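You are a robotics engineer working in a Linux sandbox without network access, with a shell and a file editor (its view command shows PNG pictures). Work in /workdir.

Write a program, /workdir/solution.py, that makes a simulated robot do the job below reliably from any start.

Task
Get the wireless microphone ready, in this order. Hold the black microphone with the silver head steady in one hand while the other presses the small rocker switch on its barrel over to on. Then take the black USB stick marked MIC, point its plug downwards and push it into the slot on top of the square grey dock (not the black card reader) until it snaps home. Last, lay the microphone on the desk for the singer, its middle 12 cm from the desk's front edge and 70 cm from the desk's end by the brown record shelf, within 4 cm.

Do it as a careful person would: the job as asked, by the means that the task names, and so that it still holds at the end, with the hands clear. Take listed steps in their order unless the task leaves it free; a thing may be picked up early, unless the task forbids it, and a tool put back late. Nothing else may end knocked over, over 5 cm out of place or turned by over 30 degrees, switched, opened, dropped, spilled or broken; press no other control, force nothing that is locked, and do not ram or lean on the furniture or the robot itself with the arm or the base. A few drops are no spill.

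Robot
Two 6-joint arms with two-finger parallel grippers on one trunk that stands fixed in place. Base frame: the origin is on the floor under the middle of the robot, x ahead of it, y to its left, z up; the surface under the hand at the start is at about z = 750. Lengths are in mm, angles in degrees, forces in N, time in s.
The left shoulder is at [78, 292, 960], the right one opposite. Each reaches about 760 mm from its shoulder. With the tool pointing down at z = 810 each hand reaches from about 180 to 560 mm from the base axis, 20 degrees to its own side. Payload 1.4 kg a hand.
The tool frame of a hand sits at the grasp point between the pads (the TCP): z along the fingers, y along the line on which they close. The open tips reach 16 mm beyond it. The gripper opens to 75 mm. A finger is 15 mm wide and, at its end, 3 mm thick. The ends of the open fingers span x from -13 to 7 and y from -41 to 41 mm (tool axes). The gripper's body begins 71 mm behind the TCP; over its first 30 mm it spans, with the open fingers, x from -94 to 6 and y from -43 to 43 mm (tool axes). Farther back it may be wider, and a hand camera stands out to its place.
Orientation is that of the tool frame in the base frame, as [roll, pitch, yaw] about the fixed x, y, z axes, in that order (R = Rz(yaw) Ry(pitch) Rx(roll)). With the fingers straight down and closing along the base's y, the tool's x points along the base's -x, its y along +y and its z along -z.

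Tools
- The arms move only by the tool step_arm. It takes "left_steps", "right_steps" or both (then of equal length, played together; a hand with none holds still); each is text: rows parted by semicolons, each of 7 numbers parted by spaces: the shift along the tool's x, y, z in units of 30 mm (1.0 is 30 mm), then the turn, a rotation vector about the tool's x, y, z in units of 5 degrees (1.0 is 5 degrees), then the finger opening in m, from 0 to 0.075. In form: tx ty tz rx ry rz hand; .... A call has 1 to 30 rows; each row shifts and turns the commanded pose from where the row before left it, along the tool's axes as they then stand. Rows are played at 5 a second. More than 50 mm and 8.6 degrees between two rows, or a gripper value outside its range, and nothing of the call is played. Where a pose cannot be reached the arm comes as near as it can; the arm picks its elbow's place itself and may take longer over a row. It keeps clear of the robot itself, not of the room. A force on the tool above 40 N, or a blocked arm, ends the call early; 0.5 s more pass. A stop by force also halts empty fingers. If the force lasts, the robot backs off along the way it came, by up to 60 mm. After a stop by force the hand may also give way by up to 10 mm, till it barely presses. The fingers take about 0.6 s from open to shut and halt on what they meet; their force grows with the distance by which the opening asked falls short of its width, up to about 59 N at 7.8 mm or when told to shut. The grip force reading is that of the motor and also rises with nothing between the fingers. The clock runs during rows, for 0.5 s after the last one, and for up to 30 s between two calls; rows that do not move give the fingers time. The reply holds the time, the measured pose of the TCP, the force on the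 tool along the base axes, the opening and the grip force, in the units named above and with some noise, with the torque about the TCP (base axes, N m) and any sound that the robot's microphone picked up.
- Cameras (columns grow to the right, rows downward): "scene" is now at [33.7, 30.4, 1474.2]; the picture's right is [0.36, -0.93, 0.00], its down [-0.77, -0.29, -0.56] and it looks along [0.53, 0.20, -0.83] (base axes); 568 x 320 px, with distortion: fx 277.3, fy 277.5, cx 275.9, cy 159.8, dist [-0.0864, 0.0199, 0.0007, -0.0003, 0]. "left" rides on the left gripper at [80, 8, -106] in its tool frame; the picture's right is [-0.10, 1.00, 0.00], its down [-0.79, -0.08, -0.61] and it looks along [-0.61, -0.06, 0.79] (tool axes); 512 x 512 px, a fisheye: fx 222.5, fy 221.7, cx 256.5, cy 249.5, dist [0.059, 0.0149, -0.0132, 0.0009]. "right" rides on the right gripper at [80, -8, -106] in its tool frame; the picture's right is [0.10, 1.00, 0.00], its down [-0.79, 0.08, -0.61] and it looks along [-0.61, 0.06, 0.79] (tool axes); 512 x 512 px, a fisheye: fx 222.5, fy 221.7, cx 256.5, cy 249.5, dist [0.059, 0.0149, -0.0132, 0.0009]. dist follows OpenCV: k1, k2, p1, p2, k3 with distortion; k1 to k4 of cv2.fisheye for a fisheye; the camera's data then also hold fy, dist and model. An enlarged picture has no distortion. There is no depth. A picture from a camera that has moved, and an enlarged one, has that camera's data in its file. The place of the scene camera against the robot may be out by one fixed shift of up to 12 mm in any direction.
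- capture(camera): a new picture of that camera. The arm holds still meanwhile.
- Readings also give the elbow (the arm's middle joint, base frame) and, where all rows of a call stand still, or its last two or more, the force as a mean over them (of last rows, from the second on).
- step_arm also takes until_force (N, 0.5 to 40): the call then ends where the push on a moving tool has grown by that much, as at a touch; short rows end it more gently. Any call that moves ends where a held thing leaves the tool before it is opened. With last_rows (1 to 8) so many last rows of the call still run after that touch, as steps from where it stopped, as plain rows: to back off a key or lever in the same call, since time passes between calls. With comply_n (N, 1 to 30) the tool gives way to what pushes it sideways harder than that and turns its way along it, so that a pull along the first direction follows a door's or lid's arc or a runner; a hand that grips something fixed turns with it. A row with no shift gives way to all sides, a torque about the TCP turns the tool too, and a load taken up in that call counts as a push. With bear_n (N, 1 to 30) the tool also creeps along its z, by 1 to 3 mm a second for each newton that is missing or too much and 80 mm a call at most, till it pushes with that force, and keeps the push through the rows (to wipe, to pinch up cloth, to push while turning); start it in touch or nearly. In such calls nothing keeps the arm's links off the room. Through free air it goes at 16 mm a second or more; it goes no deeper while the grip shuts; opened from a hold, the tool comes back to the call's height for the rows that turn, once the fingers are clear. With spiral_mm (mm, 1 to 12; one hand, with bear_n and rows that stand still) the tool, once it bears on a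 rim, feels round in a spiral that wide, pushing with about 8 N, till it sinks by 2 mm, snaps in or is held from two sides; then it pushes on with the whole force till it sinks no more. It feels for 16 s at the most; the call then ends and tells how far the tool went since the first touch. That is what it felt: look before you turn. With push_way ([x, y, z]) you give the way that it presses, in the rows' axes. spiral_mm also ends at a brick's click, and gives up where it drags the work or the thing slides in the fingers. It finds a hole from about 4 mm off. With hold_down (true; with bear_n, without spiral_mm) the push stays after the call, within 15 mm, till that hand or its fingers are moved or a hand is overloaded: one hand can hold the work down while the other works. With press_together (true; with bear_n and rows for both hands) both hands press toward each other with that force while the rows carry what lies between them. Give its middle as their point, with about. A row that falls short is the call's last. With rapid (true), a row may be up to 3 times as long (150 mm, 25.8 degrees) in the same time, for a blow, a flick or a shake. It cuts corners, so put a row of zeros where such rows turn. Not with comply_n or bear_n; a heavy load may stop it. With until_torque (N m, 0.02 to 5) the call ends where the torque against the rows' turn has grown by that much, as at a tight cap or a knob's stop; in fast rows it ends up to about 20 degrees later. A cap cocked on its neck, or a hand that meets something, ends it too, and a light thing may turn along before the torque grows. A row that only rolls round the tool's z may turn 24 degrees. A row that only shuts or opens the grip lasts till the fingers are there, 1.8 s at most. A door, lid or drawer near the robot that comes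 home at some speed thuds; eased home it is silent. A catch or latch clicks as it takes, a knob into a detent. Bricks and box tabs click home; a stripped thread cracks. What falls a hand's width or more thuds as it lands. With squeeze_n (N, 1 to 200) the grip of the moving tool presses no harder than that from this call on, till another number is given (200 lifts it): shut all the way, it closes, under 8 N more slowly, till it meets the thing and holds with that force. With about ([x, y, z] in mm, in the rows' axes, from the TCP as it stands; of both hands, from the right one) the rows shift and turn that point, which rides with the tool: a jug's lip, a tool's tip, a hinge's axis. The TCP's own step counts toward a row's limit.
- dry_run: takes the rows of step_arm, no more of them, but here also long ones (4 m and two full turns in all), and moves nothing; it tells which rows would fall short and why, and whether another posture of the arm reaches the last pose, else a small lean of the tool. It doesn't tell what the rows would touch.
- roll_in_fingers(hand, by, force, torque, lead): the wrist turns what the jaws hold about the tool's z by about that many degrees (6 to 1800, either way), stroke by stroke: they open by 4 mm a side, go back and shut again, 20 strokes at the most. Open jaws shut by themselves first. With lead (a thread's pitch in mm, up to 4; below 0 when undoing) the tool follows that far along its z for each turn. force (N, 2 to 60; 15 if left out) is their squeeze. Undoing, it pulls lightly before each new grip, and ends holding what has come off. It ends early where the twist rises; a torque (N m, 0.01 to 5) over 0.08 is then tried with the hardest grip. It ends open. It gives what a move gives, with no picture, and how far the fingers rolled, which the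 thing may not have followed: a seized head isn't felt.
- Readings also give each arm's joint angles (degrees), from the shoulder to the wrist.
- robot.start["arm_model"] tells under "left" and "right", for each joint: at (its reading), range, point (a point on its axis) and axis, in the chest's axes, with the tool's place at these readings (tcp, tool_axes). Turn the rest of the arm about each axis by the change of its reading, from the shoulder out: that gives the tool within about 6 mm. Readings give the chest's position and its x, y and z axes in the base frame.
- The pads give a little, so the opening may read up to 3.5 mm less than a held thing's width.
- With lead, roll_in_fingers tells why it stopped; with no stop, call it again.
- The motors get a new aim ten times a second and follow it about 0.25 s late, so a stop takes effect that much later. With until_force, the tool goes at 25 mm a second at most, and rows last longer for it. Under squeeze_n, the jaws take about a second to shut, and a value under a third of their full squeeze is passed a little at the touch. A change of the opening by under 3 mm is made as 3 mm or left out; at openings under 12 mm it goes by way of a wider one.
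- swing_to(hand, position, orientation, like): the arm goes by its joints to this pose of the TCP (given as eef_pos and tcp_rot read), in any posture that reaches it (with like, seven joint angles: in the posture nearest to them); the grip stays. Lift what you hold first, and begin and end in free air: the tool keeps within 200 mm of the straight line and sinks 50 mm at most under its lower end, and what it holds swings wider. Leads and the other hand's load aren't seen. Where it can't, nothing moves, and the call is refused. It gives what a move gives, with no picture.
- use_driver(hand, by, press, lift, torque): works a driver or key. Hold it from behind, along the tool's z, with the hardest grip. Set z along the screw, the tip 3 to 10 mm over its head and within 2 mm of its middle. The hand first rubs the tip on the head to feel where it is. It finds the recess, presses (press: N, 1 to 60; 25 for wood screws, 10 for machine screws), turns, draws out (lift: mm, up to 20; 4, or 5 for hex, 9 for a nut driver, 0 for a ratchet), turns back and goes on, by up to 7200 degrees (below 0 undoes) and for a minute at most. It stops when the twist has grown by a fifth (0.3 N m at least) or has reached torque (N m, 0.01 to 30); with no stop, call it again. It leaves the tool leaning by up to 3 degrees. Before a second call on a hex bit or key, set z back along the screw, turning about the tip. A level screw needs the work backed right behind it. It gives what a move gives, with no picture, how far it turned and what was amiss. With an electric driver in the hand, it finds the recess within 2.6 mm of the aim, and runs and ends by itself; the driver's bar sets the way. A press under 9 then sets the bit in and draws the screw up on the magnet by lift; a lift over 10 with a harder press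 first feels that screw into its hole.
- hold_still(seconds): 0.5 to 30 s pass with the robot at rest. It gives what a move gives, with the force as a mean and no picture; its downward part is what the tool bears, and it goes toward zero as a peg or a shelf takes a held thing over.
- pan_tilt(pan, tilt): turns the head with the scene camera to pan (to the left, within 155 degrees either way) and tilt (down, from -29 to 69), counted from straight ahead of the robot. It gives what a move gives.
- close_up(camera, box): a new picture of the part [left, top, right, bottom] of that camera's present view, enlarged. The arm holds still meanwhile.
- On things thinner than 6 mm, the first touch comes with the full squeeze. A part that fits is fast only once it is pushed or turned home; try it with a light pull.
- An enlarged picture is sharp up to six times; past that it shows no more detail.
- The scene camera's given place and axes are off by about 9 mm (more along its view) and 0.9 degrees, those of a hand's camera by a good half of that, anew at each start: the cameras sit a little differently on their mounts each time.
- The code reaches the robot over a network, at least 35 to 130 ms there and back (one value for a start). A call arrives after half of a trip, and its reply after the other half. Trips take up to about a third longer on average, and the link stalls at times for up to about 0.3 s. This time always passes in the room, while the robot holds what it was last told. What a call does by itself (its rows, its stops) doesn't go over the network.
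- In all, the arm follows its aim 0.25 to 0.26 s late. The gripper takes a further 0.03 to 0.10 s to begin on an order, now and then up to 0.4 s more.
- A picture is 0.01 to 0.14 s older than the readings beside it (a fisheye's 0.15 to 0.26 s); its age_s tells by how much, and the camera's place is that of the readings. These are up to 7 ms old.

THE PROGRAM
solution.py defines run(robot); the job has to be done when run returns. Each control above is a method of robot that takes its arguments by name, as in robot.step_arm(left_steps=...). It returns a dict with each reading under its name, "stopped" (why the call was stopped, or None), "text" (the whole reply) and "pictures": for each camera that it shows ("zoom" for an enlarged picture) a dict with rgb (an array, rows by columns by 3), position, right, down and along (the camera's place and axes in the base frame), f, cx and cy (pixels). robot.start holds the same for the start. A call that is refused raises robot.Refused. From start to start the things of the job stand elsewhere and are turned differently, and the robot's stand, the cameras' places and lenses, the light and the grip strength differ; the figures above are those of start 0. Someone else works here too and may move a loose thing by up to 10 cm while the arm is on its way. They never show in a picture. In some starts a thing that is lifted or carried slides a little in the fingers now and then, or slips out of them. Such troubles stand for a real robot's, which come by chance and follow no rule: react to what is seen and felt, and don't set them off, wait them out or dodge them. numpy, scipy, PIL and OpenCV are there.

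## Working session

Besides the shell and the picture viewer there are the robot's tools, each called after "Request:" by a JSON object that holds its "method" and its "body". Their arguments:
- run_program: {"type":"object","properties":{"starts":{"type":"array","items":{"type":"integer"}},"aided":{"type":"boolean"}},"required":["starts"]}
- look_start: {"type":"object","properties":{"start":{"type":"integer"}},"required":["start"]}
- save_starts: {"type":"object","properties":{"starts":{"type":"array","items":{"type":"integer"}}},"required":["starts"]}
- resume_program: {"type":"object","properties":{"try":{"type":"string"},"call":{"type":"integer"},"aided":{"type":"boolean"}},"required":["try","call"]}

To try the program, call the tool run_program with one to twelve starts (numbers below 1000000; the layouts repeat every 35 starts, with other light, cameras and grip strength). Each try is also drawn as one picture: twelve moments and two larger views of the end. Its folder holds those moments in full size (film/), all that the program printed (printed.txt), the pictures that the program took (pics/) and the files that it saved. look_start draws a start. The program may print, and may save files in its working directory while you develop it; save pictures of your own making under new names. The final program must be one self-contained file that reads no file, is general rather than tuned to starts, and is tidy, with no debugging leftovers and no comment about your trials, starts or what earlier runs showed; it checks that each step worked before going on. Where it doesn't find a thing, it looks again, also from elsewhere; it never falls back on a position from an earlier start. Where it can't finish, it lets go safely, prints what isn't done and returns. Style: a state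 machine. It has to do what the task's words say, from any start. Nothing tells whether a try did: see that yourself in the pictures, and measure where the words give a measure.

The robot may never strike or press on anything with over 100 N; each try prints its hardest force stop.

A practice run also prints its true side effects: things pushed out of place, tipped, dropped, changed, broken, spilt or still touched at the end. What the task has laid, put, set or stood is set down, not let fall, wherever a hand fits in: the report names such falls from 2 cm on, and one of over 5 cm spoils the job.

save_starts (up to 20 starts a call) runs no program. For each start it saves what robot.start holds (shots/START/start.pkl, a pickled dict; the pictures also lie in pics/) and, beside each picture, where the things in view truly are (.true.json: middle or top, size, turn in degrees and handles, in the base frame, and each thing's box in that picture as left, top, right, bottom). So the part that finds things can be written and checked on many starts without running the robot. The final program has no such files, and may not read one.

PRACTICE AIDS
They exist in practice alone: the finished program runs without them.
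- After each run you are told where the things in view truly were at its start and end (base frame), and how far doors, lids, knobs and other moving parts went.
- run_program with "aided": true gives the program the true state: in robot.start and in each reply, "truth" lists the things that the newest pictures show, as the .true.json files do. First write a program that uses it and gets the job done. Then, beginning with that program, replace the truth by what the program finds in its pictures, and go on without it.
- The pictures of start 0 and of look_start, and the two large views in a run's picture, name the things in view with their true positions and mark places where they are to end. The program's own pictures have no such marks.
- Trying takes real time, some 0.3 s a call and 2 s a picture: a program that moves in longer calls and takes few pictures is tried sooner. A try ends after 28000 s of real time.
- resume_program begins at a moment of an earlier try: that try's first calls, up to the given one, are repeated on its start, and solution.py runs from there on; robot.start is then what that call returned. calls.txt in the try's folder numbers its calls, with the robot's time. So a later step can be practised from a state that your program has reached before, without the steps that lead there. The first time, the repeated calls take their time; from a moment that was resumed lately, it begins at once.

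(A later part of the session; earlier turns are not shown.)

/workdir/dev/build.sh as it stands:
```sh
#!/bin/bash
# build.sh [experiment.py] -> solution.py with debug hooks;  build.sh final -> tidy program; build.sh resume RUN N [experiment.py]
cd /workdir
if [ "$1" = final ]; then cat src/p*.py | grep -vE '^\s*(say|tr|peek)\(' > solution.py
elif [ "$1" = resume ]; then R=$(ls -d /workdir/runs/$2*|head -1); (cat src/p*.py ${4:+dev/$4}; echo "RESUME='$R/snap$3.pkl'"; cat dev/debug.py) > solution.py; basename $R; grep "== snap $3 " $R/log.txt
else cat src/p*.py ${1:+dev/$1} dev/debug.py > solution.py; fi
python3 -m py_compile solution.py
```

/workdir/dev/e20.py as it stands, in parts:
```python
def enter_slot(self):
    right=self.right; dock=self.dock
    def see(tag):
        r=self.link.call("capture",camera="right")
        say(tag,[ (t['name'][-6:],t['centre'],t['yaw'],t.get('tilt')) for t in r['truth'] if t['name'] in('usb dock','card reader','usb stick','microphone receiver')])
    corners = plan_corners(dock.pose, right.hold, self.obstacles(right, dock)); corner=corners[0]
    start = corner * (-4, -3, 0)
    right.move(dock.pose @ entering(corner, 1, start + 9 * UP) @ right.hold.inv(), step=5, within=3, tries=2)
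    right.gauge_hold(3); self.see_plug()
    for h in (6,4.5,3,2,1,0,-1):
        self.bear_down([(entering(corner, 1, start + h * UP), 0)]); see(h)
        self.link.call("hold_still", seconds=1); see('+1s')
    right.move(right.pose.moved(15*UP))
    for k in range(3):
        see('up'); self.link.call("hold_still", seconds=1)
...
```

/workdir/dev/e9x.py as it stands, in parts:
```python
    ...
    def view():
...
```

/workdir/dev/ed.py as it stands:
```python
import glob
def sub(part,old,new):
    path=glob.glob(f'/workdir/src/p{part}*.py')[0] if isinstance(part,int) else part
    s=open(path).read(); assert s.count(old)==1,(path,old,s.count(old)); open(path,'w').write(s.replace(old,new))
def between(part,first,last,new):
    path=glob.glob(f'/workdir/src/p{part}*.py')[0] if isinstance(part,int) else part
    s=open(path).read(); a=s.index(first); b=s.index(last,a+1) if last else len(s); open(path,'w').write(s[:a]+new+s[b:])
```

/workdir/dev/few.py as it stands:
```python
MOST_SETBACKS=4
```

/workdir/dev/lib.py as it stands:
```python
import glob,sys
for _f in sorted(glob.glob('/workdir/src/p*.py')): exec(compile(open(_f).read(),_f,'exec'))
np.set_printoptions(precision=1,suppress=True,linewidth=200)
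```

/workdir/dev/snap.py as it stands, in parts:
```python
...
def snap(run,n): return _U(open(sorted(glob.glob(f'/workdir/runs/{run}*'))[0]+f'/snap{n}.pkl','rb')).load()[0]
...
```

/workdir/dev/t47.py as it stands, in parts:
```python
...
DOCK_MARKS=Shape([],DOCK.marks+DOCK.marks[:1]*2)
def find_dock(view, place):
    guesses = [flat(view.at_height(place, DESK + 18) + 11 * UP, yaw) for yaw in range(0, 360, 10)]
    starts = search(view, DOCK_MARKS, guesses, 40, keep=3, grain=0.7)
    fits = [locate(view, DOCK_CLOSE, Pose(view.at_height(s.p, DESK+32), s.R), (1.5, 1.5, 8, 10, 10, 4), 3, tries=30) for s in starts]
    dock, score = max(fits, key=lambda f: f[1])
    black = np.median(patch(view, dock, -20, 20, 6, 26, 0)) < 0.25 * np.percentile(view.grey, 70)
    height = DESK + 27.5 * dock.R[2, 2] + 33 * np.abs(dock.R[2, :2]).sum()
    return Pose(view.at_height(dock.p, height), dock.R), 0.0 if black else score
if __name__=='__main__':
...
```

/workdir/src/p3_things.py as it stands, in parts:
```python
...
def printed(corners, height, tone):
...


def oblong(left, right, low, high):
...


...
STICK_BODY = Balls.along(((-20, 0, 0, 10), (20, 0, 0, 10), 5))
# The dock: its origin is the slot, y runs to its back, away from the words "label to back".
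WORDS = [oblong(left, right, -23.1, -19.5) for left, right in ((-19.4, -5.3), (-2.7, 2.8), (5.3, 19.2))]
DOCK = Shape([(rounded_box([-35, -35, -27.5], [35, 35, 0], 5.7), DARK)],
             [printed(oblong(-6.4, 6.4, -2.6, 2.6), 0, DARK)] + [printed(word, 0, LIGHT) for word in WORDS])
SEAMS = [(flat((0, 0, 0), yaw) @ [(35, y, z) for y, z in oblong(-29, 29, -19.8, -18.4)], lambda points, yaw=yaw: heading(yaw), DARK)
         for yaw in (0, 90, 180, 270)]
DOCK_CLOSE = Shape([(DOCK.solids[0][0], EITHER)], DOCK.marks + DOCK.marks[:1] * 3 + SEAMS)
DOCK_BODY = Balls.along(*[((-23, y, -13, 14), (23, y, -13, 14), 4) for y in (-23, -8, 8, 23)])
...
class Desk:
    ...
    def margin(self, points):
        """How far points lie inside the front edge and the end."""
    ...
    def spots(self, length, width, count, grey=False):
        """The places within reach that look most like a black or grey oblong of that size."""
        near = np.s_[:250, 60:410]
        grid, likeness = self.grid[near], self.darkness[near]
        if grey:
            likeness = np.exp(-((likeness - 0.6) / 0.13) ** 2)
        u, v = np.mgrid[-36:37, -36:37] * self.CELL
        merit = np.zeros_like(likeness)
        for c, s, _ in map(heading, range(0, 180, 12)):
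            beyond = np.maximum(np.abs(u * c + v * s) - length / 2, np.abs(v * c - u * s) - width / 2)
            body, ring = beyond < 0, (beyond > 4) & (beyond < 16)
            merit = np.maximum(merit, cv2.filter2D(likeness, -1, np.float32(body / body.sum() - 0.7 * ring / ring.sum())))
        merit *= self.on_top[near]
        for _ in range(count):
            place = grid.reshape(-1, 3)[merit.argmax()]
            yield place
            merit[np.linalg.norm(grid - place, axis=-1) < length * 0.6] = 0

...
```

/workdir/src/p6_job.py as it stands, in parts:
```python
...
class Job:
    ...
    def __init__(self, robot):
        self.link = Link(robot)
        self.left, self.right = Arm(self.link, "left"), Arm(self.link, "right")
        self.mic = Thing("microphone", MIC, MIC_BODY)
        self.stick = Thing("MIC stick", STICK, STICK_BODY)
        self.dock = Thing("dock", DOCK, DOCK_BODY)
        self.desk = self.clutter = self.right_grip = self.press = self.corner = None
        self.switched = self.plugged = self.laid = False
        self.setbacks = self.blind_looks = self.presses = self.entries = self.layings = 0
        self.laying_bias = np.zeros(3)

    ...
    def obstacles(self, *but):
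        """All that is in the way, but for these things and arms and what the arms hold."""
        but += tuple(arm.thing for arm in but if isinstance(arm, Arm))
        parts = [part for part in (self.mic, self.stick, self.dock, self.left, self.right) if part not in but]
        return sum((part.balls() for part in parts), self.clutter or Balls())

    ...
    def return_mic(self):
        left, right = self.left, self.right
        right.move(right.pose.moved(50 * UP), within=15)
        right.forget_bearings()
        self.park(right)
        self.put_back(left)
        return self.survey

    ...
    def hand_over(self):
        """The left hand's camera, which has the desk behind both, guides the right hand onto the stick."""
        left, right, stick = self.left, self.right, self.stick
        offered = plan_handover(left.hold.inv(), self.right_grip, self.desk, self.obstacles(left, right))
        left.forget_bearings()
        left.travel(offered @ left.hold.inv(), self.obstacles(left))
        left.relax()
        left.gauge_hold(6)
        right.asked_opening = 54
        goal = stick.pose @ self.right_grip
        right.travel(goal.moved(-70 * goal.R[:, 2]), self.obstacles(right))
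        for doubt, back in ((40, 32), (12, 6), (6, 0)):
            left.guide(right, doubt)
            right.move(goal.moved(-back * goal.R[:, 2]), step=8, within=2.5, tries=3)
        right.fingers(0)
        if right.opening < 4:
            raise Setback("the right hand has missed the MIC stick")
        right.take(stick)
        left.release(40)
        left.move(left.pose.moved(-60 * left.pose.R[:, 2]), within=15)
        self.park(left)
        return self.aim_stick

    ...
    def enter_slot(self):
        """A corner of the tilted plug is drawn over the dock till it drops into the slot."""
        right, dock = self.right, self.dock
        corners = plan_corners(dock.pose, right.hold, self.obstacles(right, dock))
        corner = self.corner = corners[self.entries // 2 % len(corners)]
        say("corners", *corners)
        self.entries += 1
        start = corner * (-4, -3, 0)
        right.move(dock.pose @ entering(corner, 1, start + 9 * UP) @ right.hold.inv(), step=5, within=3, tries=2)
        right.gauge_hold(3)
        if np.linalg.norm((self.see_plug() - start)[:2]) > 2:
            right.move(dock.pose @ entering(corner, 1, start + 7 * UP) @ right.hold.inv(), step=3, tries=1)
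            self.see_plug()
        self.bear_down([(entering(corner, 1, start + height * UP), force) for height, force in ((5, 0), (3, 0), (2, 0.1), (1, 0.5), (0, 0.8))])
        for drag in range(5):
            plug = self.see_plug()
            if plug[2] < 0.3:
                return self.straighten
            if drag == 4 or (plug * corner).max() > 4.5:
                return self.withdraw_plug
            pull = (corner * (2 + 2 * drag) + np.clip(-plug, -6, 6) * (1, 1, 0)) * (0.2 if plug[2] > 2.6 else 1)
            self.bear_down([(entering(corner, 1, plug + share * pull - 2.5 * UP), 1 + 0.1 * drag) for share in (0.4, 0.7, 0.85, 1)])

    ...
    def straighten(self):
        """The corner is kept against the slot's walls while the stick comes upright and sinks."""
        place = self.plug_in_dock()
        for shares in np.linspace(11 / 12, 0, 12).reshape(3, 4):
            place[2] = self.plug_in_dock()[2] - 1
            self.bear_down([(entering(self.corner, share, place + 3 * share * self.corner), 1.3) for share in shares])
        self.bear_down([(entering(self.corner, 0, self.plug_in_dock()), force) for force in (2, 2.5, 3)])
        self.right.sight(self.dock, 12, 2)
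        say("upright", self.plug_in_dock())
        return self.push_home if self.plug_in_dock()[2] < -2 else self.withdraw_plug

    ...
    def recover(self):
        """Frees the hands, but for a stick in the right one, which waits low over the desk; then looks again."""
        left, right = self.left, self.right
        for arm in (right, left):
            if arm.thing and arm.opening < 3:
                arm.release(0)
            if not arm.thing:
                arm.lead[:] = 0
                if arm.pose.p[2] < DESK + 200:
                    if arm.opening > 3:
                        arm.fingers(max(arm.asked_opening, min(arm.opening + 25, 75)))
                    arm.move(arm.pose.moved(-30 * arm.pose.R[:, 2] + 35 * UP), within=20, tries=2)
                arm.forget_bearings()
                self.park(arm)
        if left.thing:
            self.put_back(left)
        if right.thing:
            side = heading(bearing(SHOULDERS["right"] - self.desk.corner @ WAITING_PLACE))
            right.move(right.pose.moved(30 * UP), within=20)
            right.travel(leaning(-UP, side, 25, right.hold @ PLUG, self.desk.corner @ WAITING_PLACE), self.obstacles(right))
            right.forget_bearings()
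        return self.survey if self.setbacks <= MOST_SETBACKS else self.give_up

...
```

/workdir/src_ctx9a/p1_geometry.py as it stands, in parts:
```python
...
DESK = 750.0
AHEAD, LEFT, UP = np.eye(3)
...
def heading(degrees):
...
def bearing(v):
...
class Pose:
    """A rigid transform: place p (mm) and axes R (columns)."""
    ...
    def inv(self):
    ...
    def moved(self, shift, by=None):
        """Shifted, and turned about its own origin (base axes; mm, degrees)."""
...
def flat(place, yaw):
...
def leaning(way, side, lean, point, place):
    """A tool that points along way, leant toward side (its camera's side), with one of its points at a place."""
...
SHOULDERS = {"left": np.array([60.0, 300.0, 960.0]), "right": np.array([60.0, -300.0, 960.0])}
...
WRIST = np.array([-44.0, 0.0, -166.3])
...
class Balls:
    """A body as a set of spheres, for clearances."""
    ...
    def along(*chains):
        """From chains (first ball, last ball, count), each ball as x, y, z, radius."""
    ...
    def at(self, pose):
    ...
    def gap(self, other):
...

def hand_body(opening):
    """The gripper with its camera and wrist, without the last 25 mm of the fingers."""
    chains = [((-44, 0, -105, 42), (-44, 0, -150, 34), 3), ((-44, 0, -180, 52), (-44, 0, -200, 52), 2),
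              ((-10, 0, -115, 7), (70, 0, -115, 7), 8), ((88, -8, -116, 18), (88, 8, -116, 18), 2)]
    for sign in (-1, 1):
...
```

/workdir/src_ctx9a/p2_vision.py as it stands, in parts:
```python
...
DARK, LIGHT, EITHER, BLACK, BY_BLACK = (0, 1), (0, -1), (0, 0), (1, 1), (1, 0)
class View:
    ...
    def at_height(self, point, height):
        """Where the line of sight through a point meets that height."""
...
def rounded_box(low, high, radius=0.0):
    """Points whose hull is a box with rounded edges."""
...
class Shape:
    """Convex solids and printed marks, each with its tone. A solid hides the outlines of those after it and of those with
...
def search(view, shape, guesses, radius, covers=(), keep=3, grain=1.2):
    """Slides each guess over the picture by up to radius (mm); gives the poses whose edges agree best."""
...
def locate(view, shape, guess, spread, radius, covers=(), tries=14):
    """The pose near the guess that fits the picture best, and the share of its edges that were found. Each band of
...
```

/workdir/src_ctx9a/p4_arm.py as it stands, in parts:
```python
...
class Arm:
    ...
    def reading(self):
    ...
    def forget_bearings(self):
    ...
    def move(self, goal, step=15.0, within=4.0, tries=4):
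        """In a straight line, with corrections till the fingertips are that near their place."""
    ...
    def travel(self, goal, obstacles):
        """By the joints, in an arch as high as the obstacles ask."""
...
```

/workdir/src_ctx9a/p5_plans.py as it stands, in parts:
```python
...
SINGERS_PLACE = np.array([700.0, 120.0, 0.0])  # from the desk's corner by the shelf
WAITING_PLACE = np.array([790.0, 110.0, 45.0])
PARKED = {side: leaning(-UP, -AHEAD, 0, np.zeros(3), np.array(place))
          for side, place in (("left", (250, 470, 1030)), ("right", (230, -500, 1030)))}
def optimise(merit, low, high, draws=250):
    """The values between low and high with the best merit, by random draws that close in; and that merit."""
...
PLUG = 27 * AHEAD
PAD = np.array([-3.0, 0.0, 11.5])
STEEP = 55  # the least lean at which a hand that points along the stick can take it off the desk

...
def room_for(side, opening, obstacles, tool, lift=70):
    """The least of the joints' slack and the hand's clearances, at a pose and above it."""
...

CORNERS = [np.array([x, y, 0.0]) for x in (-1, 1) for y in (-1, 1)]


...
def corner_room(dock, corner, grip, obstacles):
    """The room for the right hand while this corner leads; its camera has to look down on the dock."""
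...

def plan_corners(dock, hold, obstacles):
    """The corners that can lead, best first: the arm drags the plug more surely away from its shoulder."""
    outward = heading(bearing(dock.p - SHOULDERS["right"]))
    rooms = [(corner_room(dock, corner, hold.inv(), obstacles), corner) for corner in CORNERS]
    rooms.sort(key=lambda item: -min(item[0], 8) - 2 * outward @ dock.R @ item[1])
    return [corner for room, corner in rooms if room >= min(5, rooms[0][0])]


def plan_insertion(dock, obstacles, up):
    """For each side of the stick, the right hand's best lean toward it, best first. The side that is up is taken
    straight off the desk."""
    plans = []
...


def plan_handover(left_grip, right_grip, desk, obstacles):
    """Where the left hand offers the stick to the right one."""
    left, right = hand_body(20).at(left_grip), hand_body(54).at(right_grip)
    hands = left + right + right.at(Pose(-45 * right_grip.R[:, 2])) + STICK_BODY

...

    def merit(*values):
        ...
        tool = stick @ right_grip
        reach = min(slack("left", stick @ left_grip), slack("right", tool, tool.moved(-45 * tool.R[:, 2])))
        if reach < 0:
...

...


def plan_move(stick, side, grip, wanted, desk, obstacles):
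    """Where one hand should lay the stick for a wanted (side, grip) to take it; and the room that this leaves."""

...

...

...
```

Request:
{"method": "run_program", "body": {"starts": [7], "aided": true}}

```text
start 7: the program ran to its end; ended at 2 s after 20 calls; force stops 0; side effects: none; picture: runs/059_start7/film.png
truly, at the start (base frame, mm): wireless microphone middle [487.0, 66.0, 772.0], turned -135.0 degrees; usb dock middle [545.0, -115.0, 764.0], turned -157.0 degrees; microphone receiver middle [375.0, -49.0, 754.0], turned -135.0 degrees; usb stick middle [510.0, -275.0, 754.0], turned -65.0 degrees; pitch wheel middle [347.0, -438.0, 790.0], turned to -0.0 degrees (shut -40.0, open 40.0); card reader middle [587.0, -21.0, 763.0], turned -135.0 degrees; modulation wheel middle [326.0, -460.0, 790.0], turned to -0.0 degrees (shut 0.0, open 80.0); volume slider middle [303.0, -482.0, 813.0], slid to 22.0 (shut 0.0, open 44.0)
truly, at the end (base frame, mm): wireless microphone middle [487.0, 66.0, 772.0], turned -135.0 degrees; usb dock middle [545.0, -115.0, 764.0], turned -157.0 degrees; microphone receiver middle [375.0, -49.0, 754.0], turned -135.0 degrees; usb stick middle [510.0, -275.0, 754.0], turned -65.0 degrees; pitch wheel middle [347.0, -438.0, 790.0], turned to -0.0 degrees (shut -40.0, open 40.0); card reader middle [587.0, -21.0, 763.0], turned -135.0 degrees; modulation wheel middle [326.0, -460.0, 790.0], turned to -0.0 degrees (shut 0.0, open 80.0); volume slider middle [303.0, -482.0, 813.0], slid to 22.0 (shut 0.0, open 44.0)
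truly, parts that move: pitch wheel turns from -40 (shut) to 40 (open) degrees: -0 at the start, -0 to -0 on the way, -0 at the end; modulation wheel turns from 0 (shut) to 80 (open) degrees: -0 at the start, -0 to -0 on the way, -0 at the end; volume slider slides from 0 (shut) to 44 (open) mm: 22 at the start, 22 to 22 on the way, 22 at the end
NOT done: switch the microphone on
NOT done: plug the MIC stick into the dock
NOT done: lay the microphone at the singer's place
```

```bash
cd /workdir && grep "^#" runs/059_start7/log.txt | cut -c1-220
```

```text
# 0 -120 790 tcp [ 184. -120.  790.] wrist [ 225.3 -105.   956.3] the arm would meet the robot's body
# 0 -120 830 tcp [ 184. -120.  830.] wrist [ 225.3 -105.   996.3] the arm would meet the robot's body
# 0 -120 870 tcp [ 172. -120.  870.] wrist [ 213.3 -105.  1036.3] the arm would meet the robot's body
# 0 -120 910 every row is in reach
# 0 -120 950 every row is in reach
# 0 -30 790 tcp [184. -30. 790.] wrist [225.3 -15.  956.3] the arm would meet the robot's body
# 0 -30 830 tcp [196. -30. 830.] wrist [237.3 -15.  996.3] the arm would meet the other arm
# 0 -30 870 tcp [256. -30. 870.] wrist [ 297.3  -15.  1036.3] the arm would meet the other arm
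# 0 -30 910 tcp [280. -30. 910.] wrist [ 321.3  -15.  1076.3] the arm would meet the other arm
# 0 -30 950 tcp [400. -30. 950.] wrist [ 441.3  -15.  1116.3] joint 4 at its end (1 is at the shoulder)
# 40 -120 790 tcp [ 304. -120.  790.] wrist [ 235.2 -145.   945.7] the arm would meet the robot's body
# 40 -120 830 tcp [ 304. -120.  830.] wrist [ 235.2 -145.   985.7] the arm would meet the robot's body
# 40 -120 870 tcp [ 172. -120.  870.] wrist [ 103.2 -145.  1025.7] the arm would meet the robot's body
# 40 -120 910 every row is in reach
# 40 -120 950 every row is in reach
# 40 -30 790 tcp [304. -30. 790.] wrist [235.2 -55.  945.7] the arm would meet the robot's body
# 40 -30 830 tcp [304. -30. 830.] wrist [235.2 -55.  985.7] the arm would meet the robot's body
# 40 -30 870 tcp [172. -30. 870.] wrist [ 103.2  -55.  1025.7] the arm would meet the robot's body
# 40 -30 910 every row is in reach
# 40 -30 950 every row is in reach
```

```bash
cd /workdir/dev && cat > /tmp/ed1.py <<'E'
from ed import *
sub(1,'''def hand_body(opening):''','''CHEST = Balls.along(*[((x, -350, 845, 50), (x, 350, 845, 50), 24) for x in (70, 130)])  # the plate that carries the arms


def hand_body(opening):''')
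between(3,'WORDS = [','SEAMS = [','''SLOT = [printed(oblong(-6.4, 6.4, -2.6, 2.6), 0, DARK)]
WORDS = [printed(oblong(left, right, -23.1, -19.5), 0, LIGHT) for left, right in ((-19.4, -5.3), (-2.7, 2.8), (5.3, 19.2))]
DOCK = Shape([(rounded_box([-35, -35, -27.5], [35, 35, 0], 5.7), EITHER)], SLOT * 4 + WORDS * 2)
''')
sub(3,'DOCK_CLOSE = Shape([(DOCK.solids[0][0], EITHER)], DOCK.marks + DOCK.marks[:1] * 3 + SEAMS)','DOCK_CLOSE = Shape(DOCK.solids, SLOT * 4 + WORDS + SEAMS)')
between(3,'def find_dock','    black = np.median','''def find_dock(view, place):
    """Only a box with words beside its slot counts, and not a black one."""
    guesses = [flat(view.at_height(place, DESK + 18) + 11 * UP, yaw) for yaw in range(0, 360, 10)]
    starts = search(view, Shape([], SLOT * 3 + WORDS), guesses, 45, keep=2, grain=0.7)
    fits = [locate(view, DOCK, Pose(view.at_height(start.p, DESK + 32), start.R), (1.5, 1.5, 8, 10, 10, 4), 3, tries=20)
            for start in starts]
    dock, score = max(fits, key=lambda fit: fit[1])
''')
sub(3,'near = np.s_[:250, 60:410]','near = np.s_[40:250, 60:410]')
sub(6,'self.clutter or Balls())','self.clutter + CHEST)')
sub(6,'self.desk = self.clutter = self.right_grip = self.press = self.corner = None','self.desk = self.right_grip = self.press = self.corner = None\n        self.clutter = Balls()')
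# hand-over stand-off
sub(5,'right.at(Pose(-45 * right_grip.R[:, 2]))','right.at(Pose(-STAND_OFF * right_grip.R[:, 2]))')
sub(5,'tool.moved(-45 * tool.R[:, 2])','tool.moved(-STAND_OFF * tool.R[:, 2])')
sub(5,'STEEP = 55 ','STAND_OFF = 70  # from where the right hand closes in on the offered stick\nSTEEP = 55 ')
sub(6,'goal.moved(-70 * goal.R[:, 2])','goal.moved(-STAND_OFF * goal.R[:, 2])')
# corners
sub(5,'CORNERS = [np.array([x, y, 0.0]) for x in (-1, 1) for y in (-1, 1)]','CORNERS = [np.array([x, y, 0.0]) for x in (-1, 1) for y in (-1, 1)]\nHALF = np.array([1, 0.5, 0])  # of the tilt across the slot, where room is short')
between(5,'def plan_corners','def plan_insertion','''def plan_corners(dock, hold, obstacles):
    """The corners that can lead, best first: the arm drags the plug more surely away from its shoulder."""
    outward = heading(bearing(dock.p - SHOULDERS["right"]))
    rooms = [(corner_room(dock, corner, hold.inv(), obstacles), corner) for corner in CORNERS]
    if max(room for room, _ in rooms) < 5:
        rooms += [(corner_room(dock, corner * HALF, hold.inv(), obstacles), corner * HALF) for corner in CORNERS]
    rooms.sort(key=lambda item: -min(item[0], 8) - 2 * outward @ dock.R @ item[1])
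    return [corner for room, corner in rooms if room >= min(5, rooms[0][0])]


''')
sub(6,'corners = plan_corners(dock.pose, right.hold, self.obstacles(right, dock))','corners = plan_corners(right.reading @ right.pose.inv() @ dock.pose, right.hold, self.obstacles(right, dock))')
sub(6,'        start = corner * (-4, -3, 0)','        way = np.sign(corner)\n        start = way * (-4, -3, 0)')
sub(6,'(plug * corner).max() > 4.5','(plug * way).max() > 4.5')
sub(6,'pull = (corner * (2 + 2 * drag)','pull = (way * (2 + 2 * drag)')
sub(6,'place + 3 * share * self.corner)','place + 3 * share * np.sign(self.corner))')
# waiting place
sub(5,'WAITING_PLACE = np.array([790.0, 110.0, 45.0])\n','')
sub(5,'def plan_move(','''def plan_waiting(hold, desk, obstacles):
    """Where the right hand holds the stick low over the desk, well to the right of what the head has to see."""

    def tool(x, y, lean):
        plug = np.array([x, y, DESK + 45])
        return leaning(-UP, heading(bearing(SHOULDERS["right"] - plug)), lean, hold @ PLUG, plug)

    def merit(x, y, lean):
        pose = tool(x, y, lean)
        room = min(room_for("right", 20, obstacles, pose), STICK_BODY.at(pose @ hold).gap(obstacles) - 15, desk.margin(pose.p) - 50)
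        return min(room, 12) - max(y + 280, 0) / 15 - x / 100

    return tool(*optimise(merit, (260, -400, 0), (460, -100, 35))[0])


def plan_move(''')
between(6,'            side = heading(bearing(SHOULDERS["right"] - self.desk.corner @ WAITING_PLACE))','            right.forget_bearings()\n        return self.survey if','''            right.move(right.pose.moved(30 * UP), within=20)
            right.travel(plan_waiting(right.hold, self.desk, self.obstacles(right)), self.obstacles(right))
''')
E
PYTHONPATH=. python3 /tmp/ed1.py && cat > t50.py <<'E'
from snap import *
import re
def snaps(run,state):
    R=sorted(glob.glob(f'/workdir/runs/{run}*'))[0]
    return [int(l.split()[2]) for l in open(R+'/log.txt') if l.startswith('== snap') and l.split()[3]==state]
import lib
_opt=lib.optimise
def opt(*a,**k):
    r=_opt(*a,**k); print('   opt',r[0],round(r[1],1)); return r
lib.optimise=opt
for run in ('055_start7','052_start5','052_start13','052_start10','055_start17'):
    j=snap(run,snaps(run,'hand_over')[0]); l=j.left
    print(run); off=plan_handover(l.hold.inv(), j.right_grip, j.desk, j.obstacles(l, j.right)); t=off@j.right_grip
    tt=t.moved(-70*t.R[:,2]); print('   ',tt.p,'wrist',tt@WRIST,'chest gap',round(hand_body(54).at(tt).gap(CHEST)))
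for run in ('055_start4','052_start5','055_start2','052_start13','052_start10'):
    j=snap(run,snaps(run,'enter_slot')[0]); r=j.right; ob=j.obstacles(r,j.dock)
    d=r.reading@r.pose.inv()@j.dock.pose
    print(run,[(c[:2],round(corner_room(d,c,r.hold.inv(),ob))) for c in plan_corners(d,r.hold,ob)],[round(corner_room(d,c*HALF,r.hold.inv(),ob)) for c in CORNERS])
    plan_waiting(r.hold,j.desk,j.obstacles(r))
E
python3 t50.py
```

```text
055_start7
   opt [350.7 -32.8  66.2   3.9  40.7 -36.3] 18.4
    [307.7 -70.7 889.3] wrist [ 202.  -114.2 1017.8] chest gap 32
052_start5
   opt [347.9 -40.4  70.5  -9.1  39.3 -57. ] 18.1
    [315.7 -65.4 902.5] wrist [ 228.7  -91.7 1048.5] chest gap 60
052_start13
   opt [496.3 -18.9  85.7  67.2  43.  -12.1] 17.3
    [414.6 -40.6 864.3] wrist [ 271.1 -101.8  937. ] chest gap 47
052_start10
   opt [436.3  32.5  79.2  60.8  47.2 -26.7] 17.7
    [412.2 -50.5 863. ] wrist [ 360.5 -184.6  957.4] chest gap 152
055_start17
   opt [480.9  91.3  84.2  85.   55.   -2.2] 17.5
    [409.6  62.5 879.6] wrist [292.3  -6.3 984.9] chest gap 69
055_start4 [(array([-1. , -0.5]), 8), (array([ 1. , -0.5]), 5)] [8, 4, 5, 4]
   opt [ 260.  -340.7   14.4] 9.4
052_start5 [(array([-1.,  1.]), 18), (array([ 1., -1.]), 6), (array([1., 1.]), 5)] [5, 14, 6, 6]
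   opt [ 260.  -340.7   14.4] 9.4
055_start2 [(array([-1., -1.]), 12)] [19, 1, 2, 1]
   opt [ 260.  -340.7   14.4] 9.4
052_start13 [(array([1., 1.]), 19)] [-15, -15, 9, 20]
   opt [ 260.  -340.7   14.4] 9.4
052_start10 [(array([ 1., -1.]), 19), (array([-1.,  1.]), 5), (array([-1., -1.]), 19)] [28, 16, 20, -190]
   opt [ 260.  -340.7   14.4] 9.4
```

```bash
cd /workdir && echo "MOST_SETBACKS=5" > dev/few.py && dev/build.sh few.py
```

```text
(no output)
```

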